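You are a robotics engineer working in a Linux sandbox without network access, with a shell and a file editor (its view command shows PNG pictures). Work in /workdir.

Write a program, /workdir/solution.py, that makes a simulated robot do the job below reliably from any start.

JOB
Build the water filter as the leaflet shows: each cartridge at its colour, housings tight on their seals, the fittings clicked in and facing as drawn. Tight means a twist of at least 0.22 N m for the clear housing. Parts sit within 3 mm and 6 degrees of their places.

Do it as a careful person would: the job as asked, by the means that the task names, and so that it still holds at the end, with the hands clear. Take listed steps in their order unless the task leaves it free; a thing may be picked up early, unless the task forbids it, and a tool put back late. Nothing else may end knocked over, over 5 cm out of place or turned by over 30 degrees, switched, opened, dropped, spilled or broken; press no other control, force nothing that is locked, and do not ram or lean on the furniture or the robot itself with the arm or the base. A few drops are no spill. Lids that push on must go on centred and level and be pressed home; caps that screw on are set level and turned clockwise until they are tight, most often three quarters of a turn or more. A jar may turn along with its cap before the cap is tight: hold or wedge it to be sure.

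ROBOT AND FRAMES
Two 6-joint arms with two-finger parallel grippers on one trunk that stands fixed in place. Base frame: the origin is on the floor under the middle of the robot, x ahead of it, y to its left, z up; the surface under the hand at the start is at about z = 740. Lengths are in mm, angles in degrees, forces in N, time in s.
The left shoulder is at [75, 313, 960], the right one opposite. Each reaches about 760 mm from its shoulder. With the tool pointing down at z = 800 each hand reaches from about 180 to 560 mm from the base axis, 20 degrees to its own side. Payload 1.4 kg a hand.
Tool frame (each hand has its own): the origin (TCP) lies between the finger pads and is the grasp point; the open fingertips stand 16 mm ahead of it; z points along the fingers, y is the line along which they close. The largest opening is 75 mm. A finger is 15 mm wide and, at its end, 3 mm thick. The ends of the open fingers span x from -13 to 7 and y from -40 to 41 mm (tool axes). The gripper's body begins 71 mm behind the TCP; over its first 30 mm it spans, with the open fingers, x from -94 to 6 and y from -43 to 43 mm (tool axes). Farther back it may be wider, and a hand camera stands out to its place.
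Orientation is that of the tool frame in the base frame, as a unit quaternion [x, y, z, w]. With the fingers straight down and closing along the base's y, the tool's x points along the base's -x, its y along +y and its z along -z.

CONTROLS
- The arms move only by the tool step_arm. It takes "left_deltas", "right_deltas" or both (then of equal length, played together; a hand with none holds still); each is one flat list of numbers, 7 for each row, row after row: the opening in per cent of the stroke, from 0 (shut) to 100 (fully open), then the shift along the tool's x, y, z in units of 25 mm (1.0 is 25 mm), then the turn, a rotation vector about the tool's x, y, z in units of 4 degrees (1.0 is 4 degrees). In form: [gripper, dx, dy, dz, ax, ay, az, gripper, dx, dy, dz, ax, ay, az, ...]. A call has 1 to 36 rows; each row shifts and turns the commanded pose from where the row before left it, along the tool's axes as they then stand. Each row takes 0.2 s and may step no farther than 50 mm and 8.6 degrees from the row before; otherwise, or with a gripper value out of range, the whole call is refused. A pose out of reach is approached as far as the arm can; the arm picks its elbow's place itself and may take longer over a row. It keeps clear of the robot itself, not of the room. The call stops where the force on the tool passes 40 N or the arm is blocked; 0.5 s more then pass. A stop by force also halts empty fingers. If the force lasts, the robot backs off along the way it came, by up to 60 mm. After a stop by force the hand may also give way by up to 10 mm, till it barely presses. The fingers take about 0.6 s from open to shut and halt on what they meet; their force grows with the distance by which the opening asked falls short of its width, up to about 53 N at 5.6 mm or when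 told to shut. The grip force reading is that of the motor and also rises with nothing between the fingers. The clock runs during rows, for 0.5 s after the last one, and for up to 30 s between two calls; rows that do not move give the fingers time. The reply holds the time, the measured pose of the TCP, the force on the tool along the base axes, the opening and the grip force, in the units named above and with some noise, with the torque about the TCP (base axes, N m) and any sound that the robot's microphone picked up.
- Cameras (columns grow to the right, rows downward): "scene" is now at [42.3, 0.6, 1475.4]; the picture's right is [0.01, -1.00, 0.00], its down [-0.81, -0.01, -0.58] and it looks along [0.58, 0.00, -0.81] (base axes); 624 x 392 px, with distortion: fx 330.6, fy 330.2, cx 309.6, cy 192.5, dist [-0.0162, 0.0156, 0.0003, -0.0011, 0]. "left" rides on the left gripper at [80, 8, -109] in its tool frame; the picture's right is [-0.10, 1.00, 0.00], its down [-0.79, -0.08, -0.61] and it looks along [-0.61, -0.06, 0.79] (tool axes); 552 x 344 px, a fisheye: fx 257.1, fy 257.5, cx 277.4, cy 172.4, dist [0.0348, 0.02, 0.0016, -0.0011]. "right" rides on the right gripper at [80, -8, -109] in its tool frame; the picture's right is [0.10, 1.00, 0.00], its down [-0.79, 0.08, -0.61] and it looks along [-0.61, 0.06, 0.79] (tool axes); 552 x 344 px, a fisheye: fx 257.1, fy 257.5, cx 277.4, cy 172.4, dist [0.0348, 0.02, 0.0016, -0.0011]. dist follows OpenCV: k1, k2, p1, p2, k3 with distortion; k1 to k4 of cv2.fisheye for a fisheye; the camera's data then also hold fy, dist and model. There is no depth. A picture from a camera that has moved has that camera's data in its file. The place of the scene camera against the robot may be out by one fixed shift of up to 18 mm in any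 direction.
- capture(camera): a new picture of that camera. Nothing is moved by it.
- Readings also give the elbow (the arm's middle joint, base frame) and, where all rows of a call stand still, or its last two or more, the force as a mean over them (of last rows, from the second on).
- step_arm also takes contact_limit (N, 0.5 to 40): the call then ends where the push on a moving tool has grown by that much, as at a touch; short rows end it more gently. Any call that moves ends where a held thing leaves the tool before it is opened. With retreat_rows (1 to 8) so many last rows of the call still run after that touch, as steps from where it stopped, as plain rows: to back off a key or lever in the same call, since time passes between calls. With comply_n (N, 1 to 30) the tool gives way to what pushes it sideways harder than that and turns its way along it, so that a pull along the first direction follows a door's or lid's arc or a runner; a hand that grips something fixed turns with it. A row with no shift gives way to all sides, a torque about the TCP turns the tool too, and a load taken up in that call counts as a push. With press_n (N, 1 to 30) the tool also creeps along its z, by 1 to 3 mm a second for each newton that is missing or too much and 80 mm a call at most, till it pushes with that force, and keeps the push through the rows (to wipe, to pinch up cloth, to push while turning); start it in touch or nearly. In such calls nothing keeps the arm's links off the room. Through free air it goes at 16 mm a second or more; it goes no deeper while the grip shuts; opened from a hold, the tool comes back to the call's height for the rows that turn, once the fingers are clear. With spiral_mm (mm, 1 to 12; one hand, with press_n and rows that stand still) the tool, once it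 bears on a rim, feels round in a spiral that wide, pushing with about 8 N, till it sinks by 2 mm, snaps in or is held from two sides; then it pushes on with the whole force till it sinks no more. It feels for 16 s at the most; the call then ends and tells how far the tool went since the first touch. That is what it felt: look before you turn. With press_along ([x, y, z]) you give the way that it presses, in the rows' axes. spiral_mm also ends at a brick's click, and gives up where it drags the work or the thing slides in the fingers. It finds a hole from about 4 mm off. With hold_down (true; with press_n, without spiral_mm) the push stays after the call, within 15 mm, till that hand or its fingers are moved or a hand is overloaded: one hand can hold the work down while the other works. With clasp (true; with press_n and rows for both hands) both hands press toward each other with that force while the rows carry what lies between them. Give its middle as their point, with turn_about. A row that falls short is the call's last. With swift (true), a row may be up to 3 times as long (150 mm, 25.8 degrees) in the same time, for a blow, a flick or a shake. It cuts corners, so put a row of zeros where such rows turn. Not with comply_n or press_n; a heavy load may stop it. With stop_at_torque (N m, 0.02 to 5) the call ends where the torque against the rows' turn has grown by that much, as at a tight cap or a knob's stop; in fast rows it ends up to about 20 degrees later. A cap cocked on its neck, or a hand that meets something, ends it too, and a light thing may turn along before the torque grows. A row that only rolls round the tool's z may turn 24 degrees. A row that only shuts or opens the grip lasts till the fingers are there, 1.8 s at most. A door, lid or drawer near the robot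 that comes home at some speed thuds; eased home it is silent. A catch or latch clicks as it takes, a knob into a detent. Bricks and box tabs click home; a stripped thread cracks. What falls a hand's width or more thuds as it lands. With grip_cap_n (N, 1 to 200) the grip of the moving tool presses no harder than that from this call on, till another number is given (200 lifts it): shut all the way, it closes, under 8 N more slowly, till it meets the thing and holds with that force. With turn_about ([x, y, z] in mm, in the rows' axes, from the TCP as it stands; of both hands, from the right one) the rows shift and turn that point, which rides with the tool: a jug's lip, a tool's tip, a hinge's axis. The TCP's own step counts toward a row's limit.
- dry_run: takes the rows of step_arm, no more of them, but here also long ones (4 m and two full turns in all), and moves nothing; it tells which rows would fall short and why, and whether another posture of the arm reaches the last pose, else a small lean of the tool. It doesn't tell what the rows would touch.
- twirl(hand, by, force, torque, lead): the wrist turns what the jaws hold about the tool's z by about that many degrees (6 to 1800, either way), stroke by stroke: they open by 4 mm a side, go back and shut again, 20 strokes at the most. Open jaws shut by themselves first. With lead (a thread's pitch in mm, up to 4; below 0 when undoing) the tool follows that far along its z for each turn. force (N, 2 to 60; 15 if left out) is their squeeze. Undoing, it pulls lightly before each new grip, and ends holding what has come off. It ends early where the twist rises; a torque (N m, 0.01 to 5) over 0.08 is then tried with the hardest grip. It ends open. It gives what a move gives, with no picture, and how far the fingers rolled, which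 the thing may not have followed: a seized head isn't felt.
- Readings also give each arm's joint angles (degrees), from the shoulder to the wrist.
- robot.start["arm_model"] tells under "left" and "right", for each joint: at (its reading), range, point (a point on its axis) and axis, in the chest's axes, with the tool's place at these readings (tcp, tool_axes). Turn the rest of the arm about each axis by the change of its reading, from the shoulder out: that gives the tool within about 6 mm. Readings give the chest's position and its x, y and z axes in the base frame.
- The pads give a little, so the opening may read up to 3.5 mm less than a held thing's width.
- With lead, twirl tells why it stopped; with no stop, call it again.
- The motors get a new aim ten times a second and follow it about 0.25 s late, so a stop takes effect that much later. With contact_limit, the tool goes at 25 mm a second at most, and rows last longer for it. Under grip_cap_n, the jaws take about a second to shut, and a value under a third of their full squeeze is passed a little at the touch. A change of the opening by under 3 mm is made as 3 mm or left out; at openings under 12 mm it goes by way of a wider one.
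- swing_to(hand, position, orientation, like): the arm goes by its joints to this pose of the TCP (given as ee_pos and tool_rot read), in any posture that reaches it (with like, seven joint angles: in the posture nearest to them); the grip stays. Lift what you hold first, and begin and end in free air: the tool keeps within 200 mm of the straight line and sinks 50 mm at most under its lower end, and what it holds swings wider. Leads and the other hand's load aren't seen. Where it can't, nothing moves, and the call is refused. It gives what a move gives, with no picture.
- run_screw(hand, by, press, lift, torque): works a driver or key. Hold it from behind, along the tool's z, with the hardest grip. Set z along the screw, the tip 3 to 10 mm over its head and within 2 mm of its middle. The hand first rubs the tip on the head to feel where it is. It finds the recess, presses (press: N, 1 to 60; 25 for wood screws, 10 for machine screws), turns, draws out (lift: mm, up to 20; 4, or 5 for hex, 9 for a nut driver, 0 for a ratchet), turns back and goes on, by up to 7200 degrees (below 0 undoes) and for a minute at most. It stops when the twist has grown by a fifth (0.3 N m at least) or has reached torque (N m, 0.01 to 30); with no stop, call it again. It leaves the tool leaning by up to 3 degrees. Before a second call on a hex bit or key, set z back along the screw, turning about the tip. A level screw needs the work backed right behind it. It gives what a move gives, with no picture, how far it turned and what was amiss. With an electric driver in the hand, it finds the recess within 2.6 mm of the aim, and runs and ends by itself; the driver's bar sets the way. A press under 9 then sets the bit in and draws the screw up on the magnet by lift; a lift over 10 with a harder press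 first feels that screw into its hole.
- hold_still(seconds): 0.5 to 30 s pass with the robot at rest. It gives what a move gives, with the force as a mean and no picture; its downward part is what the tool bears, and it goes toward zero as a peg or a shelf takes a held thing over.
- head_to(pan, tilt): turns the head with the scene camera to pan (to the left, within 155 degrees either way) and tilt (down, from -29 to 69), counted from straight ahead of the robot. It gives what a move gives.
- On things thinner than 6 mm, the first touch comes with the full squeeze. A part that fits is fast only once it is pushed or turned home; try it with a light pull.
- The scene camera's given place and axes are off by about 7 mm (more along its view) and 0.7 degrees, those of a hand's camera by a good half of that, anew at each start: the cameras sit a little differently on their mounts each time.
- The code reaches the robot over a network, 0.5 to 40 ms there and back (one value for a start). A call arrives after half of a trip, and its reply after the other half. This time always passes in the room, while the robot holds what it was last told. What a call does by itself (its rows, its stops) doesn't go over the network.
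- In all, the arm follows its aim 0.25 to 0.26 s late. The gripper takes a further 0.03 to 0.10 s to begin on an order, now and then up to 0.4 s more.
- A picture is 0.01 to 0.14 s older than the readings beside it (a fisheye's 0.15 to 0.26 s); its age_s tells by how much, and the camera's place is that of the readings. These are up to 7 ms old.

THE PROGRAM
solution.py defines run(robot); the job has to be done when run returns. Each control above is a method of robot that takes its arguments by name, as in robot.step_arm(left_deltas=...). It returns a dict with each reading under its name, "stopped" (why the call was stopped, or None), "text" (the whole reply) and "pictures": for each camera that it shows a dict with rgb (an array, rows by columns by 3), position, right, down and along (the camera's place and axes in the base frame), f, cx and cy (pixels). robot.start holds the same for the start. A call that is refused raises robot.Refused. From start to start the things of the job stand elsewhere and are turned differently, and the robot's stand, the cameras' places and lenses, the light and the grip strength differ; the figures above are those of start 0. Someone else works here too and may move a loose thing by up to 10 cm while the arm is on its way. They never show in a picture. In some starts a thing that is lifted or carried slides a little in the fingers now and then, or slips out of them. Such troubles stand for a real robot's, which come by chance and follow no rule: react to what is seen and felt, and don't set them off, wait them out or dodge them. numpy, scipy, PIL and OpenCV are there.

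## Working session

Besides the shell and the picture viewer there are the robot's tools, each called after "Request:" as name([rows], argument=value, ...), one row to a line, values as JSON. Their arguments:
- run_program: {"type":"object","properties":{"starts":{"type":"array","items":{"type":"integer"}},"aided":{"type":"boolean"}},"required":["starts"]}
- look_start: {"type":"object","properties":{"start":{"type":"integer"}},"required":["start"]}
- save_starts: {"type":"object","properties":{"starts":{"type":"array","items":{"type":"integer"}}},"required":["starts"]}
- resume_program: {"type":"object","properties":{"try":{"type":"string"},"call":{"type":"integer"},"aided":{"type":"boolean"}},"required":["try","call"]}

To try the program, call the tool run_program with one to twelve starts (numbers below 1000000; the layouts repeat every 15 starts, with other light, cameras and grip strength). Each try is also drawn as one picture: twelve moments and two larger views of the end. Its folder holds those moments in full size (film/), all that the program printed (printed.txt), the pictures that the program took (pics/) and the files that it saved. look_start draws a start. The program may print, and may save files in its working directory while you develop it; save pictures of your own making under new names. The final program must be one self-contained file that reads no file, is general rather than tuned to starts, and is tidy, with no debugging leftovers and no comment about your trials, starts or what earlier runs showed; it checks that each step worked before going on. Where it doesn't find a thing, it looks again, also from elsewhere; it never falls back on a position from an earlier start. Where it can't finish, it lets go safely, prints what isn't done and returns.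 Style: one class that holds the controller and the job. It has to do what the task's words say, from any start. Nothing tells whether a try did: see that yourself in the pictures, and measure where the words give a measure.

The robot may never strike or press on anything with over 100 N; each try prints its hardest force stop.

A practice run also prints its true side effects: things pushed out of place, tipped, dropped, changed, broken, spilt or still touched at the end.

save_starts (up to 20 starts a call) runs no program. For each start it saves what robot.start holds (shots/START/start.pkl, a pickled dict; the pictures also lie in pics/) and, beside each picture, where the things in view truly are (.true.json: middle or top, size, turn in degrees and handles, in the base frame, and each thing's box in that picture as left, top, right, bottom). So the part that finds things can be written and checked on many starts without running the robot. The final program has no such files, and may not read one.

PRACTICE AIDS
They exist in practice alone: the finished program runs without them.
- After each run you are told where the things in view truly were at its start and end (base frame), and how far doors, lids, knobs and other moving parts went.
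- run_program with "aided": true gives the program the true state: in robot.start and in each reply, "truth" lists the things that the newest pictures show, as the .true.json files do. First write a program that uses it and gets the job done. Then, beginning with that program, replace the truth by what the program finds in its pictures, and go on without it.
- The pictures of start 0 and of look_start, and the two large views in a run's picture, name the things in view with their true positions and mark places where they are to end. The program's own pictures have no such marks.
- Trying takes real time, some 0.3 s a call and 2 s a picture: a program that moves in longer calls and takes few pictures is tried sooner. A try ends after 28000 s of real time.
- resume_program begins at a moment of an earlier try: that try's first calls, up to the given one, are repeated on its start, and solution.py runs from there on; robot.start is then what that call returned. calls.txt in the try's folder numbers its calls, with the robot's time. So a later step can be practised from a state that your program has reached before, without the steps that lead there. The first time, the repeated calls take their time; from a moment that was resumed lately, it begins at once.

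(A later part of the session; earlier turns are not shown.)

```bash
cd /workdir && cat src/a_geo.py src/b_shape.py src/c_parts.py
```

```text
"""Builds the three-stage water filter with two arms, guided by the cameras.

Lengths are in mm, angles in degrees, forces in N and torques in N m. Poses are
4 x 4 matrices. Things are found by fitting models of their outlines to the
edges in a picture; the arms are calibrated against the filter base.
"""
from contextlib import suppress
from itertools import product
from types import SimpleNamespace as Record

import cv2
import numpy as np
from scipy import ndimage
from scipy.spatial.transform import Rotation

# ---------------------------------------------------------------- geometry

UP = np.array([0.0, 0.0, 1.0])


def unit(v):
    v = np.asarray(v, float)
    return v / (np.linalg.norm(v, axis=-1, keepdims=True) + 1e-12)


def pose(at=(0, 0, 0), turn=(0, 0, 0)):
    """The pose with this place and this rotation vector."""
    T = np.eye(4)
    T[:3, :3] = cv2.Rodrigues(np.radians(np.asarray(turn, float)))[0]
    T[:3, 3] = at
    return T


def upright(x, y, z, yaw=0.0):
    return pose((x, y, z), (0, 0, yaw))


def inverse(T):
    return np.linalg.inv(T)


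def carry(T, points):
    return np.asarray(points, float) @ T[:3, :3].T + T[:3, 3]


def nudge(T, step):
    """T shifted by step[:3] and turned about its own origin by step[3:], in the outer axes."""
    out = pose(turn=step[3:]) @ T
    out[:3, 3] = T[:3, 3] + step[:3]
    return out


def shifted(T, by):
    return nudge(T, np.r_[by, 0, 0, 0])


def gap(A, B):
    """The step for which nudge(A, step) is B."""
    turn = Rotation.from_matrix(B[:3, :3] @ A[:3, :3].T).as_rotvec()
    return np.r_[B[:3, 3] - A[:3, 3], np.degrees(turn)]


def heading(v):
    return np.degrees(np.arctan2(v[1], v[0]))


def wrap(angle, period=360.0):
    return (angle + period / 2) % period - period / 2


def tilt(T):
    return np.degrees(np.arccos(np.clip(T[2, 2], -1, 1)))


def tool_at(at, yaw=0.0, pitch=0.0, lean=0.0):
    """A tool pose: fingers down, raised by pitch towards yaw, and leant about that direction."""
    return (upright(*at, yaw) @ pose(turn=(lean, 0, 0)) @ pose(turn=(0, -pitch, 0))
            @ np.diag([-1.0, 1.0, -1.0, 1.0]))


def between(A, B, step=25.0, turn=5.0):
    """Evenly spaced poses from just after A up to B."""
    d = gap(A, B)
    n = int(max(1, np.ceil(np.linalg.norm(d[:3]) / step), np.ceil(np.linalg.norm(d[3:]) / turn)))
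    return [nudge(A, d * i / n) for i in range(1, n + 1)]


# ---------------------------------------------------------------- outline models
#
# A model is a table with one row for each bit of outline: a point, its tangent, the
# direction in which the edge faces, the radius by which it is rounded, how nearly the
# outline's normal must agree with that direction to be seen, and a colour cue. A cue
# weighs the step of log(r, g, b) from the outside to the inside; "any" takes its size.

CUES = {"any": (0, 0, 0), "bright": (.33, .33, .33), "dark": (-.33, -.33, -.33),
        "blue": (-.6, 0, .6), "orange": (.6, 0, -.6), "red": (1, -1.4, .4),
        "ungreen": (1.3, -1.5, .2)}
CUE_WEIGHTS = np.array(list(CUES.values()), np.float32)


def bits(points, tangent, facing, radius, limit, cue, both_ways=True):
    n = len(points)
    rows = np.c_[points, np.broadcast_to(unit(tangent), (n, 3)), np.broadcast_to(unit(facing), (n, 3)),
                 np.tile([radius, limit, list(CUES).index(cue)], (n, 1))]
    if not both_ways:
        return rows
    back = rows.copy()
    back[:, 3:6] *= -1
    return np.r_[rows, back]


def spaced(a, b, n):
    return np.asarray(a, float) + np.outer((np.arange(n) + .5) / n, np.subtract(b, a))


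def spokes(n):
    a = (np.arange(n) + .5) * 2 * np.pi / n
    return np.c_[np.cos(a), np.sin(a), 0 * a]


def rim(z, r, side, cue, n=36, fillet=0.0):
    """The upper (side 1) or lower (side -1) rim of a cylinder, where it is an outline."""
    d = spokes(n)
    return bits((r - fillet) * d + (z - side * fillet) * UP, np.cross(UP, d), d + side * UP, fillet, .72, cue)


def ring(z, r, cue, n=24, facing=0):
    """A circle drawn on a face; with facing 1 or -1, only its half nearer to that side of the view."""
    d = spokes(n)
    return bits(r * d + z * UP, np.cross(UP, d), d + .6 * facing * UP, 0, .55 * abs(facing), cue, False)


def tube(a, b, r, cue, n):
    return bits(spaced(a, b, n), np.subtract(b, a), UP, r, -2, cue)


def wall(z0, z1, r, cue, n):
    return tube(z0 * UP, z1 * UP, r, cue, n)


def cylinder(z0, z1, r, cue, n=36, fillet=0.0):
    sides = max(1, int(round((z1 - z0) * n / (2 * np.pi * r) / 1.5)))
    return np.r_[rim(z1, r, 1, cue, n, fillet), rim(z0, r, -1, cue, n), wall(z0 + 1, z1 - 1 - fillet, r, cue, sides)]


def hoop(z, outer, inner, thickness, cue, n=40):
    """A flat ring with rounded edges."""
    d, r = spokes(n), thickness / 2
    return np.concatenate([bits(radius * d + z * UP, np.cross(UP, d), side * d, r, 0, cue)
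                           for radius, side in ((outer - r, 1), (inner + r, -1))])


def bend(z, r, tube_radius, cue):
    """An arc of straight tubes that rises from the z axis and comes down at x = 2 r."""
    a = np.radians(np.arange(180, -31, -30))
    corners = np.c_[r + r * np.cos(a), 0 * a, z + r * np.sin(a)]
    return np.concatenate([tube(p, q, tube_radius, cue, 3) for p, q in zip(corners, corners[1:])])


def sides_of(a, b, z):
    corners = np.array([[-a, -b, z], [a, -b, z], [a, b, z], [-a, b, z]], float)
    return zip(corners, np.roll(corners, -1, 0))


def patch(z, a, b, cue):
    return np.concatenate([bits(spaced(p, q, int(np.linalg.norm(q - p) / 4)), q - p, UP, 0, -2, cue, False)
                           for p, q in sides_of(a, b, z)])


def slab(z, a, b, side, fillet, cue):
    return np.concatenate([bits(spaced(p, q, int(np.linalg.norm(q - p) / 8)), q - p,
                                np.cross(unit(q - p), UP) + side * UP, fillet, .72, cue)
                           for p, q in sides_of(a - fillet, b - fillet, z - side * fillet)])


def put(T, *models):
    """The models joined and moved by T."""
    rows = np.concatenate(models)
    return np.c_[carry(T, rows[:, :3]), rows[:, 3:6] @ T[:3, :3].T, rows[:, 6:9] @ T[:3, :3].T, rows[:, 9:]]


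def stand(T, solids):
    """Upright cylinders (x, y, z0, z1, r) that stand for those of a thing at T."""
    out = []
    for x, y, z0, z1, r in solids:
        ends = carry(T, [(x, y, z0), (x, y, z1)])
        if tilt(T) < 45:
            out.append((*ends[:, :2].mean(0), *np.sort(ends[:, 2]), r))
        else:
            out += [(x, y, z - r, z + r, r) for x, y, z in spaced(*ends, 1 + int((z1 - z0) / r / 2))]
    return out


# ---------------------------------------------------------------- the kit
#
# A part's frame has its origin in the middle of its lower end and z along its axis. Like
# the base's, its x points to the right and its y to the back when it faces as drawn.

TABLE = 740.0
DECK, NECK_TOP, SOCKET_TOP = 32.0, 46.0, 46.6
NECKS = (-85.0, 0.0, 85.0)
SOCKETS = {"elbow": (-160, 30), "gauge": (-160, -28), "spout": (160, 30), "wheel": (160, -28)}

BASE = np.concatenate([
    slab(DECK, 190.2, 55, 1, 4.2, "ungreen"), slab(3.8, 190.2, 55, -1, 4.2, "ungreen"),
    put(pose((0, -42.5, 0)), patch(DECK, 17.7, 5.9, "dark")),
    put(pose((85, -42.5, 0)), patch(DECK, 17.8, 6.3, "orange")),
    *(put(pose((x, 0, 0)), cylinder(NECK_TOP, 60, 6.1, "blue", 15, 3.7), ring(44.3, 22, "bright", 27, -1))
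      for x in NECKS),
    *(put(pose((*SOCKETS[name], 0)), rim(DECK, 10.1, -1, "dark", 21), wall(33, 44, 10.1, "dark", 4),
          ring(SOCKET_TOP, 4.8, "dark", 12)) for name in ("elbow", "gauge", "spout")),
    put(pose((*SOCKETS["wheel"], 0)), wall(49, 55, 3.8, "orange", 3), ring(45.5, 11.4, "dark", 23, -1))])

BASE_SOLIDS = [*((x, 0, DECK, top, r) for x in NECKS for top, r in ((NECK_TOP, 22), (60, 6))),
               *((x, y, DECK, SOCKET_TOP, 10) for x, y in SOCKETS.values()), (*SOCKETS["wheel"], DECK, 57, 4)]

# The base and each hand's board of parts: half their length and width, and their height.
SIZES = {"base": (190, 55, DECK), "left": (120, 135, 12), "right": (120, 110, 12)}
FIXTURES = {name: BASE if name == "base" else np.r_[slab(z, a, b, 1, 2, "orange"), slab(0, a, b, -1, 2, "orange")]
            for name, (a, b, z) in SIZES.items()}
CALIBRATION_VIEWS = (  # the thing (None: the hand's board), x on it, distance, yaw, pitch and lean for the left hand
    ("base", -20, 330, -20, 15, 0), ("base", -70, 230, 0, 15, 0), ("base", -30, 230, -45, 25, 0),
    ("base", 60, 230, -45, 40, 0), ("base", 30, 240, -20, 35, 0), ("base", 0, 260, -20, 25, -15),
    ("base", 0, 260, -30, 20, 20), ("base", 0, 330, -10, 40, 0),
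    (None, 0, 360, 30, 25, 0), (None, 0, 380, 0, 30, 0), (None, 0, 360, -35, 20, 0), (None, 0, 370, 0, 10, 0))


def cartridge(cue, radius):
    model = np.r_[rim(100, radius, 1, cue, fillet=1.5), rim(0, radius, -1, cue, fillet=2), wall(3, 97, radius, cue, 20)]
    return dict(model=model, hand="left", rest=12, grip=(0, 0, 78), squeeze=25, width=37, gape=62, entry=14, hop=4,
                pitches=(40, 45, 35, 50, 55), solids=[(0, 0, 0, 100, 19)])


def stem(cue):
    return np.r_[wall(1, 10, 4.8, cue, 3), rim(.6, 4.8, -1, cue, 14)]


# For each kind of part: its outline, and that of the stem which shows only in the hand; the hand
# that takes it and its height at rest over the table; the point to grip, how far the pads' middle
# stays short of it, the width there, the opening beforehand and the force; the hand's pitches in
# the order of preference; the height over its seat at which it begins to go on, the step for
# feeling about there and the pushes that ease it on; its bulk as upright cylinders; the angles
# about its x axis at which it may lie after a fall.
ACROSS, FRONT = pose(turn=(0, -90, 0)), pose(turn=(90, 0, 0))
USUAL = dict(round=True, clicks=False, stem=BASE[:0], droop=0, depth=3, squeeze=200, weight=0, entry=12.6, hop=2,
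             pushes=(2, 4), rolls=(-90,), least_pitch=0, squash=6, holder=[])
FITTING = dict(round=False, clicks=True, rolls=(-90, 90), rest=14, holder=[(0, 0, -2, 12, 11)])
KINDS = {name: Record(**{**USUAL, "name": name, **facts}) for name, facts in {
    "seal": dict(
        model=hoop(2, 27.9, 22.7, 4, "red"),
        hand="left", rest=20, grip=(0, 0, 2), depth=9, width=56, squash=33, gape=72, squeeze=6, pitches=(30, 20, 40, 50),
        entry=14, solids=[(0, 0, 0, 4, 28)], holder=[(0, y, -8, 0, 4.5) for y in range(-28, 29, 7)], rolls=(-14,)),
    "white cartridge": cartridge("any", 19),
    "black cartridge": cartridge("dark", 18.6),
    "orange cartridge": cartridge("red", 18.8),
    "housing": dict(
        model=np.r_[rim(0, 27.2, -1, "blue", 48), wall(2, 9, 27.2, "blue", 3), wall(16, 105, 26, "any", 16),
                    ring(110.7, 26.4, "blue", 48, -1), rim(114, 26.4, 1, "blue", 48),
                    wall(119, 131, 16.4, "blue", 4), rim(132, 16.4, 1, "blue", 30), ring(132.8, 16, "any", 30, -1)],
        hand="right", rest=12, grip=(0, 0, 84), depth=4, width=52, gape=68, weight=1, pitches=(40, 45, 35, 50, 55),
        entry=104, hop=5, solids=[(0, 0, 0, 116, 27.5), (0, 0, 116, 134, 17)]),
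    "spout": dict(
        FITTING,
        model=np.r_[rim(14.5, 9.1, -1, "any", 20), wall(16, 42, 9.1, "any", 8), ring(45, 9.1, "any", 20, -1),
                    wall(52, 112, 4.3, "any", 16), bend(114.3, 28, 4.3, "any")],
        stem=stem("any"), droop=2.6, hand="right", grip=(28, 0, 110), width=65, gape=75, pitches=(20, 25, 30),
        solids=[(0, 0, 0, 50, 9.5), (0, 0, 50, 125, 4), (12, 0, 122, 144, 9), (29, 0, 135, 148, 10),
                (46, 0, 122, 144, 9), (56, 0, 98, 125, 5)]),
    "elbow": dict(
        FITTING,
        model=np.r_[rim(41.5, 9, 1, "any", 24), ring(41.5, 9, "any", 24, -1), wall(16, 40, 9, "any", 8),
                    rim(14.6, 9, -1, "any", 24),
                    put(pose((0, 0, 34.4)) @ ACROSS, wall(11, 21, 8, "any", 4), cylinder(22.5, 26, 5.7, "blue", 16))],
        stem=stem("any"), hand="left", grip=(-8.5, 0, 35), width=34, gape=50, pitches=(20, 30, 40),
        solids=[(0, 0, 0, 44, 9), (-17, 0, 26, 43, 9)]),
    "gauge": dict(
        FITTING,
        model=np.r_[wall(15, 23, 8.3, "orange", 3), rim(14, 8.3, -1, "orange", 20),
                    put(pose((0, 0, 46)) @ FRONT, rim(-8.5, 19.5, -1, "dark"), wall(-7, 7, 19.5, "dark", 4),
                        ring(8.8, 18.3, "bright", 36), ring(9.3, 1.7, "dark", 6)),
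                    put(pose((0, 0, 46)) @ inverse(FRONT), ring(-8.8, 19.5, "dark", 36, -1))],
        stem=stem("orange"), hand="left", grip=(0, 0, 46), width=39, gape=56, pitches=(30, 20, 40),
        solids=[(0, 0, 0, 66, 10), (-11, 0, 30, 62, 10), (11, 0, 30, 62, 10)]),
    "wheel": dict(
        model=np.r_[rim(0, 10.5, -1, "blue", 24), wall(1, 12, 10.5, "blue", 3), rim(14, 16.2, -1, "blue"),
                    wall(15, 24, 16.2, "blue", 3), rim(25, 15.4, 1, "any"), ring(25, 15.4, "any", 36, -1)],
        clicks=True, hand="right", rest=12, grip=(0, 0, 19), depth=7, width=33, gape=54, pitches=(20, 30, 40),
        entry=11, pushes=(2, 4, 7, 10, 13, 16), solids=[(0, 0, 0, 25, 17)], rolls=(-67,)),
}.items()}


def variant(name, **facts):
    return Record(**{**vars(KINDS[name]), **facts})


KNOB = variant("housing", grip=(0, 0, 129.5), depth=9, width=33, gape=56)
FALLEN = {**KINDS,    # a fallen spout is taken by its tube, and a fallen seal by its wall
          "spout": variant("spout", grip=(0, 0, 68), width=8.6, gape=40, least_pitch=70),
          "seal": variant("seal", grip=(25.3, 0, 2), depth=12, width=5, squash=4, gape=19, squeeze=18)}

LEAFLET = [  # step by step, what goes where on the base
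    [("seal", (x, 0, DECK)) for x in NECKS[::-1]],
    [(colour + " cartridge", (x, 0, NECK_TOP)) for colour, x in zip(("orange", "black", "white"), NECKS[::-1])],
    [("housing", (x, 0, 42)) for x in NECKS],
    [(name, (*SOCKETS[name], 34)) for name in ("spout", "elbow")],
    [("wheel", (*SOCKETS["wheel"], 46)), ("gauge", (*SOCKETS["gauge"], 34))]]
STEPS = [item for step in LEAFLET for item in step]
THREAD_DEPTH, THREAD_TURN, TIGHT_TORQUE = 6.0, 730.0, .35
HOPS = [(0, 0), (1, 0), (-1, 0), (0, 1), (0, -1), (2, 0), (-2, 0), (1, 1), (-1, -1), (1, -1), (-1, 1)]
TRIES = 5
HOLDER_TOP, HALF_ROOM = 26.0, 595.0
FREE_SPOTS = [(255, 185), (230, 215), (220, 160), (280, 150)]    # on the table before the base, for the left hand


def middle(kind):
    return kind.model[:, :3].mean(0)


def fallen(T):
    return tilt(T) > 8


def settled(kind, T):
    """The pose of a part for gripping it: as it lies, or set straight if it stands."""
    if fallen(T):
        return T
    T = T @ pose((0, 0, 7), (0, -kind.droop, 0)) @ pose((0, 0, -7))
    return upright(*T[:3, 3], heading(T[:3, 0]))


def lying(kind, x, y, ground, yaw, roll):
    """The pose of a part that lies on the ground with its middle over x, y."""
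    _, _, _, length, radius = kind.solids[0]
    tipped = pose(turn=(roll, 0, 0))
    return upright(x, y, ground + np.abs(tipped[2, 1:3]) @ (radius, length / 2), yaw) @ tipped @ pose(-middle(kind))


def bulk(kind):
    """Points on a part's surface."""
    return np.concatenate([r * spokes(10) + (x, y, z) for x, y, z0, z1, r in kind.solids
                           for z in np.linspace(z0, z1, 2 + int((z1 - z0) / 30))])


def leeway(kind, T, shift, rise, tip, turn):
    """The covariance of a part's pose, from the sigmas of its shifts and of its turns about its middle."""
    if not fallen(T):
        return np.array([shift, shift, rise, .5, .5, .01 if kind.round else turn])
    play = lever(T[:3, 3] - carry(T, middle(kind))) * (shift, shift, rise, tip, tip, turn)
    return play @ play.T
```

```bash
cd /workdir && cat src/d_vision.py src/e_arm.py
```

```text
# ---------------------------------------------------------------- pictures


def make_view(picture, camera, hidden=None):
    """A picture made ready for fitting; camera is its pose and hidden marks pixels to leave out."""
    rgb = picture["rgb"].astype(np.float32)
    return Record(lens=picture, camera=camera, solids=[], rgb=cv2.GaussianBlur(rgb, (0, 0), .7),
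                  log=np.log(cv2.GaussianBlur(rgb, (0, 0), 1.0) + 12),
                  hidden=np.zeros(rgb.shape[:2], bool) if hidden is None else hidden)


def project(view, points):
    X = (np.asarray(points, float) - view.camera[:3, 3]) @ view.camera[:3, :3]
    lens, d = view.lens, view.lens["dist"]
    if lens["model"] == "fisheye":
        r = np.hypot(X[..., 0], X[..., 1]) + 1e-12
        a = np.arctan2(r, X[..., 2])
        s = a * a
        k = a * (1 + s * (d[0] + s * (d[1] + s * (d[2] + s * d[3])))) / r
        x, y = X[..., 0] * k, X[..., 1] * k
    else:
        depth = np.maximum(X[..., 2], 1.0)
        a, b = X[..., 0] / depth, X[..., 1] / depth
        s = np.minimum(a * a + b * b, 4.0)
        k = 1 + s * (d[0] + s * (d[1] + s * d[4]))
        x = a * k + 2 * d[2] * a * b + d[3] * (s + 2 * a * a)
        y = b * k + 2 * d[3] * a * b + d[2] * (s + 2 * b * b)
    return np.stack([lens["f"] * x + lens["cx"], lens["fy"] * y + lens["cy"]], -1)


def sample(image, pixels):
    flat = pixels.reshape(-1, pixels.shape[-2], 2).astype(np.float32)
    out = cv2.remap(image, flat, None, cv2.INTER_LINEAR, borderMode=cv2.BORDER_REPLICATE)
    return out.reshape(pixels.shape[:-1] + image.shape[2:])


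def in_sight(view, pixels):
    height, width = view.hidden.shape
    u, v = np.round(pixels[..., 0]).astype(int), np.round(pixels[..., 1]).astype(int)
    inside = (u > 4) & (u < width - 5) & (v > 4) & (v < height - 5)
    return inside & ~view.hidden[np.clip(v, 0, height - 1), np.clip(u, 0, width - 1)]


def unblocked(view, points):
    """Which points no upright cylinder (x, y, z0, z1, r) of the view's solids covers; its own outline shows."""
    eye = view.camera[:3, 3]
    ray = points - eye
    free = np.ones(len(points), bool)
    fall = np.where(np.abs(ray[:, 2]) < 1e-6, 1e-6, ray[:, 2])
    for x, y, z0, z1, r in view.solids:
        span = np.clip(np.sort([(z0 + .5 - eye[2]) / fall, (z1 - .5 - eye[2]) / fall], axis=0), 0, 1)
        to_axis = np.array([x, y]) - eye[:2]
        near = np.clip(ray[:, :2] @ to_axis / (np.sum(ray[:, :2] ** 2, 1) + 1e-9), *span)
        free &= (span[1] <= span[0]) | (np.linalg.norm(near[:, None] * ray[:, :2] - to_axis, axis=1) > r - 1)
    return free


def contour(view, model, T):
    """The model's outline points at pose T, their normals and tangents, and which of them show."""
    rows = put(T, model)
    ray, tangent, radius = rows[:, :3] - view.camera[:3, 3], rows[:, 3:6], rows[:, 9:10]
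    across = np.cross(ray, tangent)
    s = np.clip(radius / (np.linalg.norm(across, axis=1, keepdims=True) + 1e-9), 0, .9)
    back = -unit(ray - tangent * np.sum(ray * tangent, 1, keepdims=True))
    normal = unit(across) * np.sqrt(1 - s * s) + back * s
    shows = np.sum(normal * rows[:, 6:9], 1) > rows[:, 10]
    return rows[:, :3] + radius * normal, normal, tangent, shows


def on_picture(view, points, normal, tangent):
    """Pixels of outline points, and the outward directions there."""
    pixels = project(view, points)
    along = unit(project(view, points + .2 * tangent) - pixels)
    out = np.stack([along[..., 1], -along[..., 0]], -1)
    return pixels, out * np.sign(np.sum(out * (project(view, points + .2 * normal) - pixels), -1, keepdims=True))


def contrast(step, cue):
    """How well steps of log colour (points first) agree with the points' cues."""
    shape = (-1,) + (1,) * (step.ndim - 2)
    directed = np.sum(step * CUE_WEIGHTS[cue].reshape(shape + (3,)), -1)
    return np.where(cue.reshape(shape) == 0, .5 * np.linalg.norm(step, axis=-1), directed)


def find_edges(view, pixels, out, cue, reach):
    """Offset along out of the best edge within reach of each pixel, and its weight."""
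    s = np.arange(-reach - 2, reach + 2.01, .5)
    line = pixels[:, None] + out[:, None] * s[:, None]
    side = 1.2 * np.c_[-out[:, 1], out[:, 0]][:, None]
    log, rgb = (sum(sample(image, line + k * side) for k in (-1, 0, 1)) / 3 for image in (view.log, view.rgb))
    s, rows = s[2:-2], np.arange(len(pixels))
    strength = contrast(log[:, :-4] - log[:, 4:], cue)
    merit = np.minimum(strength, .25 + .15 * strength) * np.exp(-.5 * (s / (1.2 * reach)) ** 2)
    k = np.argmax(merit[:, 2:-2], 1) + 2
    colour = unit(rgb[rows, k - 2] - rgb[rows, k + 6 - (k + 6 >= rgb.shape[1]) * 2])
    slope = np.einsum("nkc,nc->nk", rgb[:, :-4] - rgb[:, 4:], colour)
    nearby = np.abs(np.arange(len(s)) - k[:, None]) <= 3
    j = np.clip(np.argmax(np.where(nearby, slope, -1e9), 1), 1, len(s) - 2)
    a, b, c = slope[rows, j - 1], slope[rows, j], slope[rows, j + 1]
    offset = s[j] + .5 * np.clip(.5 * (a - c) / np.minimum(a - 2 * b + c, -1e-6), -1, 1)
    peak = (b >= a) & (b >= c) & (b > 0)
    return offset, peak * np.clip((strength[rows, k] - .035) / .08, 0, 1)


def measure(view, model, T, reach):
    """The visible outline against the picture: offsets, weights and their slopes by nudges of T."""
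    points, normal, tangent, shows = contour(view, model, T)
    pixels, out = on_picture(view, points, normal, tangent)
    rows = np.flatnonzero(shows & in_sight(view, pixels) & unblocked(view, points))
    points, pixels, out = points[rows], pixels[rows], out[rows]
    offset = weight = np.zeros(0)
    if len(rows):
        offset, weight = find_edges(view, pixels, out, model[rows, 11].astype(int), reach)
    G = np.stack([np.sum((project(view, points + .05 * e) - pixels) * out, 1) / .05 for e in np.eye(3)], 1)
    return Record(rows=rows, pixels=pixels, out=out, offset=offset, weight=weight,
                  slopes=np.c_[G, np.radians(np.cross(points - T[:3, 3], G))])


def fit(views, model, T, spread, reaches=(6, 4, 3, 2, 2), expected=None):
    """Refines the pose T. spread tells how far it may be from the expected one (six sigmas or a covariance)."""
    expected = T if expected is None else expected
    spread = np.asarray(spread, float)
    prior = .5 * (np.diag(spread ** -2) if spread.ndim == 1 else np.linalg.inv(spread))
    for reach in reaches:
        seen = [measure(view, model, T, reach) for view in views]
        J, offset, weight = (np.concatenate([getattr(m, k) for m in seen]) for k in ("slopes", "offset", "weight"))
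        step, drawn = np.zeros(6), prior @ gap(T, expected)
        for width in (.7, .6, .4, .3, .3):
            w = weight / (1 + ((offset - J @ step) / (width * reach)) ** 2) ** 2
            information = J.T @ (J * w[:, None])
            step = np.linalg.solve(information + prior, J.T @ (w * offset) + drawn)
        T = nudge(T, step)
    hits = np.sum(weight * np.exp(-.5 * ((offset - J @ step) / .7) ** 2))
    return Record(pose=T, hits=hits, share=hits / max(len(offset), 1), count=len(offset), information=information)


def scan(view, model, poses, span, step, keep=5):
    """The best fitting of all level shifts, up to span, of these poses."""
    ticks = np.arange(-span, span + .1, step)
    grid = np.stack([*np.meshgrid(ticks, ticks), np.zeros((len(ticks),) * 2)], -1).reshape(-1, 3)
    image = cv2.GaussianBlur(view.log, (0, 0), 1.0)
    found = []
    for T in poses:
        points, normal, tangent, shows = contour(view, model, T)
        rows = np.flatnonzero(shows)
        rows = rows[np.linspace(0, len(rows) - 1, min(len(rows), 70)).astype(int)]
        out = on_picture(view, points[rows], normal[rows], tangent[rows])[1][:, None] * 2.0
        pixels = project(view, points[rows, None] + grid)
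        agree = contrast(sample(image, pixels - out) - sample(image, pixels + out), model[rows, 11].astype(int))
        score = np.mean(in_sight(view, pixels) * np.clip(agree / .2, -.5, 1), 0).reshape(len(ticks), -1)
        peaks = np.flatnonzero(score == ndimage.maximum_filter(score, 5))
        found += [(score.flat[i], T, grid[i]) for i in peaks[np.argsort(-score.flat[peaks])[:keep]]]
    found.sort(key=lambda f: -f[0])
    return [shifted(T, by) for _, T, by in found[:keep]]


# ---------------------------------------------------------------- the arms

JOINTS = [0, 1, 3, 4, 5, 6]
STIFFNESS = np.array([1.4, 1.4, 1.4, .175, .175, .175])    # motor torque for a degree of lag
FRICTION = np.array([.2, .8, .45, .5, .42, .25])           # lag of a moving joint
WRIST_LAG = 8.5                                            # with more, the arm counts as blocked
FLEX = .25                                                 # by how much a newton makes the tool read too low
BACKLASH = np.array([-.15, -.06, -.02, -.05, -.06, -.08])
USUAL_ERRORS = np.r_[np.zeros(12), 0, .07, .03, .25, .6, 0, 0, 0, 0, 0, -.9, 0]
ERROR_SPREAD = np.r_[2, 1.5, 1.5, 2.5, 2.5, 2.5, 4, 4, 4, .4, .4, .4,
                     .01, .05, .05, .25, .25, .01, 9, 4, 3, .4, .5, .5]
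FINGERTIP = np.array([6.5, 0, 15])
FINGER_EDGE = np.array([[-41.75, 1.48, -27], [-6.33, -.2, 13.78], [6.51, 0, 14.96],
                        [6.68, 2.59, 14.72], [6.63, 7.38, -11.88], [6.93, 22.9, -50]])


def make_arm(start, hand):
    model, side = start["arm_model"][hand], 1 if hand == "left" else -1
    chest = np.array(start["chest position"])
    home = pose(model["tcp"] + chest)
    home[:3, :3] = Rotation.from_matrix(np.transpose(model["tool_axes"])).as_matrix()
    camera = pose((80, 8 * side, -109.5))
    camera[:3, :3] = Rotation.from_matrix(np.transpose(
        [[-.0975 * side, .9952, 0], [-.7873, -.0772 * side, -.6117], [-.6088, -.0597 * side, .7911]])).as_matrix()
    zero = np.array(model["at"])[JOINTS]
    arm = Record(name=hand, side=side, zero=zero, limits=np.array(model["range"])[JOINTS], home=home,
                 points=np.array(model["point"])[JOINTS] + chest, axes=unit(np.array(model["axis"])[JOINTS]),
                 camera=camera, joints=zero.copy(), aim=zero.copy(), way=np.zeros(6),
                 opening=75.0, width=75.0, held=None)
    set_errors(arm, USUAL_ERRORS)
    return arm


def chain(arm, joints):
    """The tool's pose and the joints' points and axes."""
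    T, points, axes = np.eye(4), np.zeros((6, 3)), np.zeros((6, 3))
    for i in range(6):
        points[i], axes[i] = carry(T, arm.points[i]), T[:3, :3] @ arm.axes[i]
        turn = pose(turn=arm.axes[i] * (joints[i] - arm.zero[i]))
        turn[:3, 3] = arm.points[i] - turn[:3, :3] @ arm.points[i]
        T = T @ turn
    return T @ arm.home, points, axes


def jacobian(arm, joints):
    """The tool's pose, and its nudge for a degree of each joint."""
    T, points, axes = chain(arm, joints)
    return T, np.c_[np.radians(np.cross(axes, T[:3, 3] - points)), axes].T


def solve(arm, target, joints):
    """Joint angles for a tool pose, found from these on, and by how much they miss it."""
    scale = np.array([1, 1, 1, 3, 3, 3.0])
    for _ in range(40):
        T, J = jacobian(arm, joints)
        error, J = gap(T, target) * scale, J * scale[:, None]
        if np.linalg.norm(error) < .02:
            break
        step = np.linalg.solve(J.T @ J + .01 * np.eye(6), J.T @ error)
        joints = np.clip(joints + step * min(1, 20 / np.abs(step).max()), *arm.limits.T)
    return joints, np.linalg.norm(error)


def weight_torques(arm, joints):
    T, points, axes = chain(arm, joints)
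    middles = np.r_[(points[1:4] + points[2:5]) / 2, [points[5], carry(T, (-35, 0, -85))]]
    weights = np.outer([1.3, 1.0, .4, .4, .7], -9.81 * UP)
    return np.array([np.sum(np.cross(middles - points[j], weights)[max(0, j - 1):], 0) @ axes[j] / 1000
                     for j in range(6)])


def pushing_lag(arm, joints, point, force):
    """The joints' lag with which the tool's point pushes down, leaning ahead where the wrist is too weak."""
    tool, J = jacobian(arm, joints)
    per_newton = np.degrees(lever(tool[:3, :3] @ point) @ J)[:3] / 1000 / STIFFNESS
    down, ahead = -force * per_newton[2], unit(tool[:3, 2] * (1, 1, 0)) @ per_newton
    return down + ahead * max(0, down[3] - WRIST_LAG) / max(-ahead[3], .3)


def misreading(errors, torques, way):
    """True joint angles less the read ones."""
    return errors[:6] + errors[12:18] * torques + BACKLASH * way


def meets_trunk(arm, joints):
    """Whether the arm is folded so far that the hand or its camera comes too near the trunk."""
    ends = carry(chain(arm, joints - arm.errors[:6])[0], [(85, 0, -122), (-85, 0, -80), (0, 0, 0)]) - arm.points[0]
    return any(x < 129 if z < -25 else np.hypot(x, y) < 95 for x, y, z in ends)


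def finger_model(width):
    rows = []
    for side in (1, -1):
        edge = FINGER_EDGE * (1, side, 1) + (0, side * width / 2, 0)
        rows += [bits(spaced(a, b, n), (a - b) * side, UP, 0, -2, "dark", False)
                 for a, b, n in zip(edge, edge[1:], (16, 3, 1, 10, 14))]
    return np.concatenate(rows)


def gripper_cover(view, tool, width):
    """The pixels that the camera's own gripper covers."""
    finger = np.r_[FINGER_EDGE, [[7, 29, -58], [7, 20, -70], [-60, 2, -55], [7, 0, -60]]]
    body = np.array(list(product((-70, 7), (-48, 48), (-68, -100))), float)
    cover = np.zeros(view.hidden.shape, np.uint8)
    for corners in (finger + (0, width / 2, 0), finger * (1, -1, 1) - (0, width / 2, 0), body):
        lines = np.concatenate([spaced(a, b, 8) for a in corners for b in corners])
        hull = cv2.convexHull(project(view, carry(tool, lines)).round().astype(np.int32))
        cv2.fillConvexPoly(cover, hull, 1)
    return cv2.dilate(cover, np.ones((7, 7), np.uint8)) > 0


def gripper_points(width):
    """Points on the surface of the hand, its camera and the wrist, in the tool's frame."""
    corners = [[-6.3, 0, 14], [6.6, 0, 15], [6.6, 2.6, 15], [6.6, 7.4, -12], [7, 23, -50], [7, 29, -58], [-45, 27, -58],
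               [-92, 25, -58], [-92, 2, -48], [-60, 2, -40], [-42, 1.5, -27], [-6.3, 3, 14], [-30, 20, -45]]
    finger = np.concatenate([np.linspace(a, b, 4) for a, b in zip(corners, corners[1:])]) + (0, width / 2, 0)
    body = list(product(np.linspace(-94, 6, 6), np.linspace(-43, 43, 5), (-66, -90)))
    wrist = np.concatenate([32 * spokes(8) + (x, 0, z) for x, z in ((-43, -115), (-43, -150), (-43, -195), (-105, -145))])
    camera = np.r_[list(product((65, 100), (-21, 0, 21), (-105, -134))), spaced((-10, 0, -121), (65, 0, -121), 5)]
    return np.r_[finger, finger * (1, -1, 1), body, wrist, camera]


def set_errors(arm, errors):
    """errors: joint offsets, the camera's seat, extra flex and the arm's mounting, six numbers each."""
    root = pose(arm.points[0])
    mounting = nudge(root, errors[18:]) @ inverse(root)
    arm.errors, arm.seat = errors, nudge(arm.camera, errors[6:12])
    arm.true = Record(zero=arm.zero, limits=arm.limits, home=mounting @ arm.home,
                      points=carry(mounting, arm.points), axes=arm.axes @ mounting[:3, :3].T)


def lever(offset):
    """Turns a nudge of a body about one point into the nudge of a point that far from it."""
    out = np.eye(6)
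    out[:3, 3:] = np.radians(np.cross(np.eye(3), offset)).T
    return out


def sighting(arm, camera, found, thing):
    """What the fit of a thing on the table (or, with None, of the fingers) tells about the arm."""
    scatter = lever(found.pose[:3, 3] - camera[:3, 3]) * (np.repeat((.3, .1), 3) if thing else np.repeat((.1, .03), 3))
    noise = .25 * np.linalg.inv(found.information + 1e-4 * np.eye(6)) + scatter @ scatter.T
    return Record(arm=arm, joints=arm.joints, way=arm.way, torques=weight_torques(arm, arm.joints), thing=thing,
                  seen=inverse(camera) @ found.pose, camera=camera, pose=found.pose, misfit=0.0,
                  whiten=np.linalg.cholesky(np.linalg.inv(noise)).T)


def calibrate(arms, sightings, things):
    """Fits the arms' errors and the things' poses on the table to the sightings."""
    of_arm = {arm.name: 24 * i for i, arm in enumerate(arms)}
    of_thing = {name: 24 * len(arms) + 3 * i for i, name in enumerate(things)}
    size = 24 * len(arms) + 3 * len(things) + 1
    for _ in range(4):
        table = next(iter(things.values()))[2, 3]
        H = np.diag(np.r_[np.tile(ERROR_SPREAD, len(arms)), np.tile((200, 200, 30), len(things)), 1.0] ** -2)
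        b = H @ np.r_[np.ravel([USUAL_ERRORS - arm.errors for arm in arms]), np.zeros(3 * len(things)), TABLE - table]
        for s in sightings:
            arm, J, i = s.arm, np.zeros((6, size)), of_arm[s.arm.name]
            tool, thing = np.eye(4), np.eye(4)
            if s.thing:
                tool, by_joint = jacobian(arm.true, s.joints + misreading(arm.errors, s.torques, s.way))
                thing = things[s.thing]
                by_joint = lever(thing[:3, 3] - tool[:3, 3]) @ by_joint
                J[:, i:i + 6], J[:, i + 12:i + 18] = by_joint, by_joint * s.torques
                J[:, i + 18:i + 24] = lever(thing[:3, 3] - arm.true.points[0])
                J[[0, 1, 5, 2], [*range(of_thing[s.thing], of_thing[s.thing] + 3), -1]] = -1
            camera = tool @ arm.seat
            J[:, i + 6:i + 12] = lever(thing[:3, 3] - camera[:3, 3]) @ np.kron(np.eye(2), tool[:3, :3])
            J, error = s.whiten @ J, s.whiten @ gap(camera @ s.seen, thing)
            s.misfit = np.linalg.norm(error)
            weight = 1 / np.sqrt(1 + (s.misfit / 4) ** 2)
            H, b = H + weight * J.T @ J, b + weight * J.T @ error
        step = np.linalg.solve(H, b)
        for arm in arms:
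            set_errors(arm, arm.errors + step[of_arm[arm.name]:][:24])
        for name in things:
            x, y, yaw = step[of_thing[name]:][:3]
            things[name] = nudge(things[name], (x, y, step[-1], 0, 0, yaw))
```

```bash
cd /workdir && cat src/m_class.py
```

```text
class Trouble(Exception):
    """A step did not work."""


class Stopped(Trouble):
    """The robot ended a move early."""


class Unreachable(Trouble):
    """An arm cannot get where it would have to."""


class FilterBuilder:
    def __init__(self, robot):
        self.robot = robot
        self.arms = {hand: make_arm(robot.start, hand) for hand in ("left", "right")}
        self.sightings = []
        self.things = {name: upright(480, y, TABLE, -90) for name, y in (("base", 0), ("left", 340), ("right", -340))}
        self.surveyed = {}
        self.parts = []
        self.heard = ""
        self.read(robot.start)

    # ------------------------------------------------------------ moving

    def read(self, reply):
        self.reply = reply
        self.heard += reply.get("heard") or ""
        for arm in self.arms.values():
            joints = np.array(reply[arm.name + "_joint angles"])[JOINTS]
            T, J = jacobian(arm, joints)
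            finer = np.linalg.solve(J[:3] @ J[:3].T + 12 * np.eye(3), reply[arm.name + "_ee_pos"] - T[:3, 3])
            joints = joints + J[:3].T @ finer
            arm.way = np.where(np.abs(joints - arm.joints) > .15, np.sign(joints - arm.joints), arm.way)
            arm.joints, arm.width = joints, reply[arm.name + "_width"]

    def true_joints(self, arm):
        return arm.joints + misreading(arm.errors, weight_torques(arm, arm.joints), arm.way)

    def tool(self, arm):
        """Where the tool truly is."""
        return chain(arm.true, self.true_joints(arm))[0]

    def readings_for(self, arm, poses):
        """What the joints will read when the tool is at each of these poses."""
        joints, out = self.true_joints(arm), []
        for T in poses:
            joints, miss = solve(arm.true, T, joints)
            if miss > 3:
                raise Unreachable(f"the {arm.name} arm cannot reach {T[:3, 3].round()}")
            out.append(joints - misreading(arm.errors, weight_torques(arm, joints), arm.way))
        return out

    def send(self, arm, aims, rest=0, **options):
        """Plays the motors' aims, given as joint angles."""
        rows, last = [], chain(arm, arm.aim)[0]
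        for aim in aims:
            for T in between(last, chain(arm, aim)[0], 45, 8):
                step = gap(np.eye(4), inverse(last) @ T)
                rows.append([arm.opening / .75, *step[:3] / 25, *step[3:] / 4])
                arm.aim, last = aim, T
        rows += [[arm.opening / .75, 0, 0, 0, 0, 0, 0]] * rest
        for i in range(0, len(rows), 36):
            deltas = {arm.name + "_deltas": np.ravel(rows[i:i + 36]).tolist()}
            self.read(self.robot.step_arm(**deltas, **options))
            if self.reply["stopped"]:
                why, arm.aim = self.reply["stopped"], arm.joints
                if arm.held and "left the tool" in why:
                    arm.held.state = "lost"
                self.relax(arm)
                raise Stopped(why)
        if np.abs(arm.aim - arm.joints).max() > 16:
            self.relax(arm)
            raise Stopped(f"the {arm.name} arm does not follow")

    def relax(self, arm):
        """Puts the motors' aim where the arm is."""
        T = chain(arm, arm.joints)[0]
        with suppress(self.robot.Refused):
            reply = self.robot.swing_to(hand=arm.name, position=T[:3, 3].tolist(),
                                        orientation=Rotation.from_matrix(T[:3, :3]).as_quat().tolist())
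            arm.aim = arm.joints
            self.read(reply)

    def follow(self, arm, poses, push=0, sway=0, rest=0, **options):
        """Leads the tool through the poses, making up for friction, pushing down and swaying the wrist."""
        aims, last, way = [], arm.joints, np.zeros(6)
        push -= arm.held.kind.weight if arm.held else 0
        point = arm.held.in_hand[:3, 3] if arm.held else np.zeros(3)
        for i, joints in enumerate(self.readings_for(arm, poses)):
            joints[3:5] += sway * np.array([-np.sin(i), .7 * np.cos(i)])
            way = np.clip(way + (joints - last) / .15, -1, 1)
            aims.append(joints + FRICTION * way + pushing_lag(arm, joints, point, push))
            last = joints
        self.send(arm, aims, rest, **options)

    def move(self, arm, *poses, step=30, turn=6, **options):
        path = [self.tool(arm)]
        for T in poses:
            path += between(path[-1], T, step, turn)
        self.follow(arm, path[1:], **options)

    def settle(self, arm, T, within=.6, height=2.5, about=(0, 0, 0), tries=10):
        """Creeps up on the pose until the tool's point about is there, at last with the wrist alone."""
        for attempt in range(tries + 1):
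            now, J = jacobian(arm.true, self.true_joints(arm))
            error = np.r_[carry(T, about) - carry(now, about), gap(now, T)[3:]]
            miss = np.linalg.norm(error[:2])
            if attempt == tries or (miss < within and abs(error[2]) < height and np.abs(error[3:]).max() < 1.2):
                return miss
            J = lever(carry(now, about) - now[:3, 3]) @ J
            weights = np.array([1, 1, within / height, .5, .5, .5])
            for free in ([3, 4, 5], [0, 3, 4, 5], [0, 2, 3, 4, 5], [0, 1, 2, 3, 4, 5]):
                step = np.zeros(6)
                step[free] = np.linalg.lstsq((J * weights[:, None])[:, free], error * weights, rcond=None)[0]
                if np.linalg.norm((error - J @ step) * weights) < .8 * within:
                    break
            step, way, lag = np.clip(step, -2, 2), np.sign(step), arm.aim - arm.joints
            onward = np.clip(lag * way, .7 * FRICTION, FRICTION + 1.5) * way
            self.send(arm, [np.where(np.abs(step) > .03, arm.joints + step + onward, arm.joints + .5 * lag)], rest=1)

    def grip(self, arm, opening, force=200):
        arm.opening = float(np.clip(opening, 0, 75))
        self.send(arm, [], rest=2, grip_cap_n=force)

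    # ------------------------------------------------------------ keeping clear

    def solids(self, but=None):
        """The parts that stand about, as upright cylinders (x, y, z0, z1, r)."""
        return [solid for part in self.parts if part is not but and part.state in ("loose", "set")
                for solid in stand(part.pose, part.kind.solids)]

    def clearance(self, points, but=None):
        """The least distance of these points from the side walls, the table and all that is on it."""
        least = min(points[:, 2].min() - TABLE, HALF_ROOM - np.abs(points[:, 1] - self.things["base"][1, 3]).max())
        for name, size in SIZES.items():
            outside = np.abs(carry(inverse(self.things[name]), points)) - size
            least = min(least, (np.linalg.norm(np.maximum(outside, 0), axis=1) + np.minimum(outside.max(1), 0)).min())
        holders = [solid for part in self.parts if part.home is not None
                   for solid in stand(self.things[part.kind.hand] @ part.home, part.kind.holder)]
        for x, y, z0, z1, r in self.solids(but) + holders + stand(self.things["base"], BASE_SOLIDS):
            a, b = np.hypot(points[:, 0] - x, points[:, 1] - y) - r, np.maximum(points[:, 2] - z1, z0 - points[:, 2])
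            least = min(least, (np.hypot(np.maximum(a, 0), np.maximum(b, 0)) + np.minimum(np.maximum(a, b), 0)).min())
        return least

    def ground(self, point):
        """The fixture under this point (None for the bare table) and the height of its top."""
        for name, size in SIZES.items():
            if np.all(np.abs(carry(inverse(self.things[name]), point))[:2] < size[:2]):
                return name, TABLE + size[2]
        return None, TABLE

    def reaches(self, arm, poses, bent=36, slack=4):
        """Whether the arm takes all these poses with its elbow so far bent and that much slack in every joint."""
        joints = np.array([0, 35, 80, 20, 90, 0.0])
        for T in poses:
            joints, miss = solve(arm.true, T, joints)
            if miss > .5 or joints[2] < bent or np.abs(joints[:, None] - arm.limits).min() < slack:
                return False
            if meets_trunk(arm, joints):
                return False
        return True

    def highest(self, arm, T, level, **margins):
        """T raised to the level, or as near to it as the arm reaches."""
        for z in np.arange(level, T[2, 3], -15):
            if self.reaches(arm, [shifted(T, (z - T[2, 3]) * UP)], **margins):
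                return shifted(T, (z - T[2, 3]) * UP)
        return T

    def travel(self, arm, goal):
        """Goes up, across and down to the goal, as low as is clear with what the hand holds."""
        self.relax(arm)
        here, points = self.tool(arm), gripper_points(max(arm.width, arm.opening))
        if arm.held:
            points = np.r_[points, carry(arm.held.in_hand, bulk(arm.held.kind))]
        best, to_hub = (4, None), [((320, 260 * arm.side, 0) - T[:3, 3]) * (1, 1, 0) for T in (here, goal)]
        for rise, detour in sorted(product(range(0, 260, 20), (0, 70, 140, 300)), key=sum):
            level = max(here[2, 3], goal[2, 3]) + rise
            lane = [self.highest(arm, shifted(T, min(detour, np.linalg.norm(way)) * unit(way)), level)
                    for T, way in zip((here, goal), to_hub)]
            if not self.reaches(arm, between(*lane, 150, 30)[:-1] + (lane if detour else [])):
                continue
            route = [self.highest(arm, here, level), *lane, self.highest(arm, goal, level)]
            room = min(self.clearance(carry(T, points)) for a, b in zip(route, route[1:]) for T in between(a, b, 20))
            if room > best[0]:
                best = room, route
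            if room > 20:
                break
        route = best[1]
        if route is None:
            raise Unreachable(f"the {arm.name} arm has no clear way to {goal[:3, 3].round()}")
        if route[0][2, 3] - here[2, 3] > 10:
            self.move(arm, route[0])
        self.move(arm, *route[1:])
        if route[-1][2, 3] - goal[2, 3] > 1:
            self.move(arm, goal, step=20)

    def park(self, arm):
        self.travel(arm, tool_at((320, 430 * arm.side, 1000), 20 * arm.side, 30))

    # ------------------------------------------------------------ seeing

    def picture(self, camera):
        return self.robot.capture(camera=camera)["pictures"][camera]

    def look(self, arm):
        self.send(arm, [], rest=1)
        tool = self.tool(arm)
        view = make_view(self.picture(arm.name), tool @ arm.seat)
        view.hidden = gripper_cover(view, tool, arm.width)
        return view

    def overview(self):
        picture = self.picture("scene")
        camera = pose(picture["position"])
        camera[:3, :3] = Rotation.from_matrix(np.transpose([picture[k] for k in ("right", "down", "along")])).as_matrix()
        return make_view(picture, camera)

    def viewpoint(self, arm, target, distance, yaw=0, pitch=10, lean=0):
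        """The tool pose that shows the target clear of the fingers, from that far."""
        T = tool_at((0, 0, 0), yaw, pitch, lean)
        return shifted(T, target - carry(T, arm.camera[:3, 3] + distance * unit((-.33, -.04 * arm.side, .94))))

    def inspect(self, arm, target, turn=0, nearest=220):
        """A picture of the target from as steeply above as the arm safely gets."""
        yaw, points = heading(target - arm.points[0]) + turn, gripper_points(75)
        options = sorted(product(range(nearest, 400, 30), range(0, 60, 10)), key=lambda c: c[0] + 4 * c[1])
        for aside, (distance, pitch) in product((0, -45, 45, -80), options):
            T = self.viewpoint(arm, target, distance, yaw + aside * arm.side, pitch)
            if T[2, 3] > TABLE + 190 and self.clearance(carry(T, points)) > 25 and self.reaches(arm, [T], 45):
                self.travel(arm, T)
                return self.look(arm)
        raise Unreachable(f"the {arm.name} hand cannot look at {target.round()}")

    def search(self, view, model, T, span, step, yaws, spread, keep=5, lifts=(0,), reaches=(6, 4, 3, 2, 2)):
        """The best fit of the model near T."""
        poses = scan(view, model, [nudge(T, (0, 0, z, 0, 0, yaw)) for yaw in yaws for z in lifts], span, step, keep)
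        return max((fit([view], model, guess, spread, reaches) for guess in poses), key=lambda found: found.hits)

    def survey(self):
        """Finds the base and the boards with the scene camera, and follows any that has been moved since."""
        missing = dict(SIZES)
        for head in (None, (0, 45), (20, 55), (-20, 55)):
            if head:
                self.read(self.robot.head_to(pan=head[0], tilt=head[1]))
            view = self.overview()
            for name in list(missing):
                before = self.surveyed.get(name, self.things[name])
                found = self.search(view, FIXTURES[name], before, 170, 5, range(-32, 33, 4), (10, 10, .01, .01, .01, 5))
                self.say("survey", name, found.share, gap(before, found.pose))
                if found.share < .3:
                    continue
                del missing[name]
                if name not in self.surveyed or np.abs(gap(before, found.pose) * (1, 1, 0, 0, 0, 2)).max() > 16:
                    self.surveyed[name] = upright(*found.pose[:2, 3], TABLE, heading(found.pose[:3, 0]))
                    self.shift_fixture(name, self.surveyed[name] @ inverse(before))
            if not missing:
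                return
        if len(self.surveyed) < len(SIZES):
            raise Trouble("the base and both boards are not all in sight")

    def shift_fixture(self, name, change):
        for part in self.parts:
            if self.ground(part.pose[:3, 3])[0] == name:
                part.pose = change @ part.pose
        self.things[name] = change @ self.things[name]

    def seat_camera(self, arm):
        """Finds how the camera sits on the hand from the outline of the fingers."""
        self.move(arm, tool_at((330, 300 * arm.side, 990), 0, 15), tool_at((450, 300 * arm.side, 1000), 0, 60), rest=1)
        view, model = make_view(self.picture(arm.name), arm.camera), finger_model(arm.width)
        spread, rest = (3, 3, 3, .35, .35, .35), np.eye(4)
        tries = [fit([view], model, pose((.8 * a, b, .6 * a)), spread, (4, 3), rest)
                 for a, b in product((-10, -5, 0, 5, 10), repeat=2)]
        found = fit([view], model, max(tries, key=lambda f: f.hits).pose, spread, (3, 2, 2), rest)
        self.sightings.append(sighting(arm, arm.camera, found, None))
        calibrate(list(self.arms.values()), self.sightings, self.things)

    def sight(self, arm, name, x, distance, yaw, pitch, lean):
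        """Looks at the base or a board from one more side and improves the calibration."""
        T = self.things[name]
        target = carry(T, (x * arm.side, -10, 20))
        self.move(arm, self.viewpoint(arm, target, distance, yaw * arm.side, pitch, lean * arm.side))
        view = self.look(arm)
        view.joints, view.way = arm.joints, arm.way
        found = self.search(view, FIXTURES[name], T, 42, 3, (-6, -3, 0, 3, 6), (20, 20, 20, 5, 5, 5), 8, (-15, 0, 15),
                            (10, 8, 6, 4, 3, 2, 2))
        self.say("sight", name, found.share, found.count)
        if found.share > .35:
            self.sightings.append(sighting(arm, view.camera, found, name))
            calibrate(list(self.arms.values()), self.sightings, self.things)
        return view

    def get_bearings(self):
        """Calibrates both arms against the base and the boards, and finds the parts."""
        self.sightings, views = [], {}
        for arm in self.arms.values():
            self.move(arm, tool_at((260, 440 * arm.side, 990)))
        self.survey()
        for hand, arm in self.arms.items():
            self.seat_camera(arm)
            views[hand] = [self.sight(arm, name or hand, *place) for name, *place in CALIBRATION_VIEWS][-4:]
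            self.move(arm, tool_at((260, 440 * arm.side, 990)))
        self.say("misfits", np.round([s.misfit for s in self.sightings], 1))
        for hand, arm in self.arms.items():
            if sum(s.arm is arm and s.misfit < 8 for s in self.sightings) < 8:
                raise Trouble(f"the {hand} hand's pictures do not agree")
            for view in views[hand]:
                joints = view.joints + misreading(arm.errors, weight_torques(arm, view.joints), view.way)
                view.camera = chain(arm.true, joints)[0] @ arm.seat
        self.take_stock(views)
```

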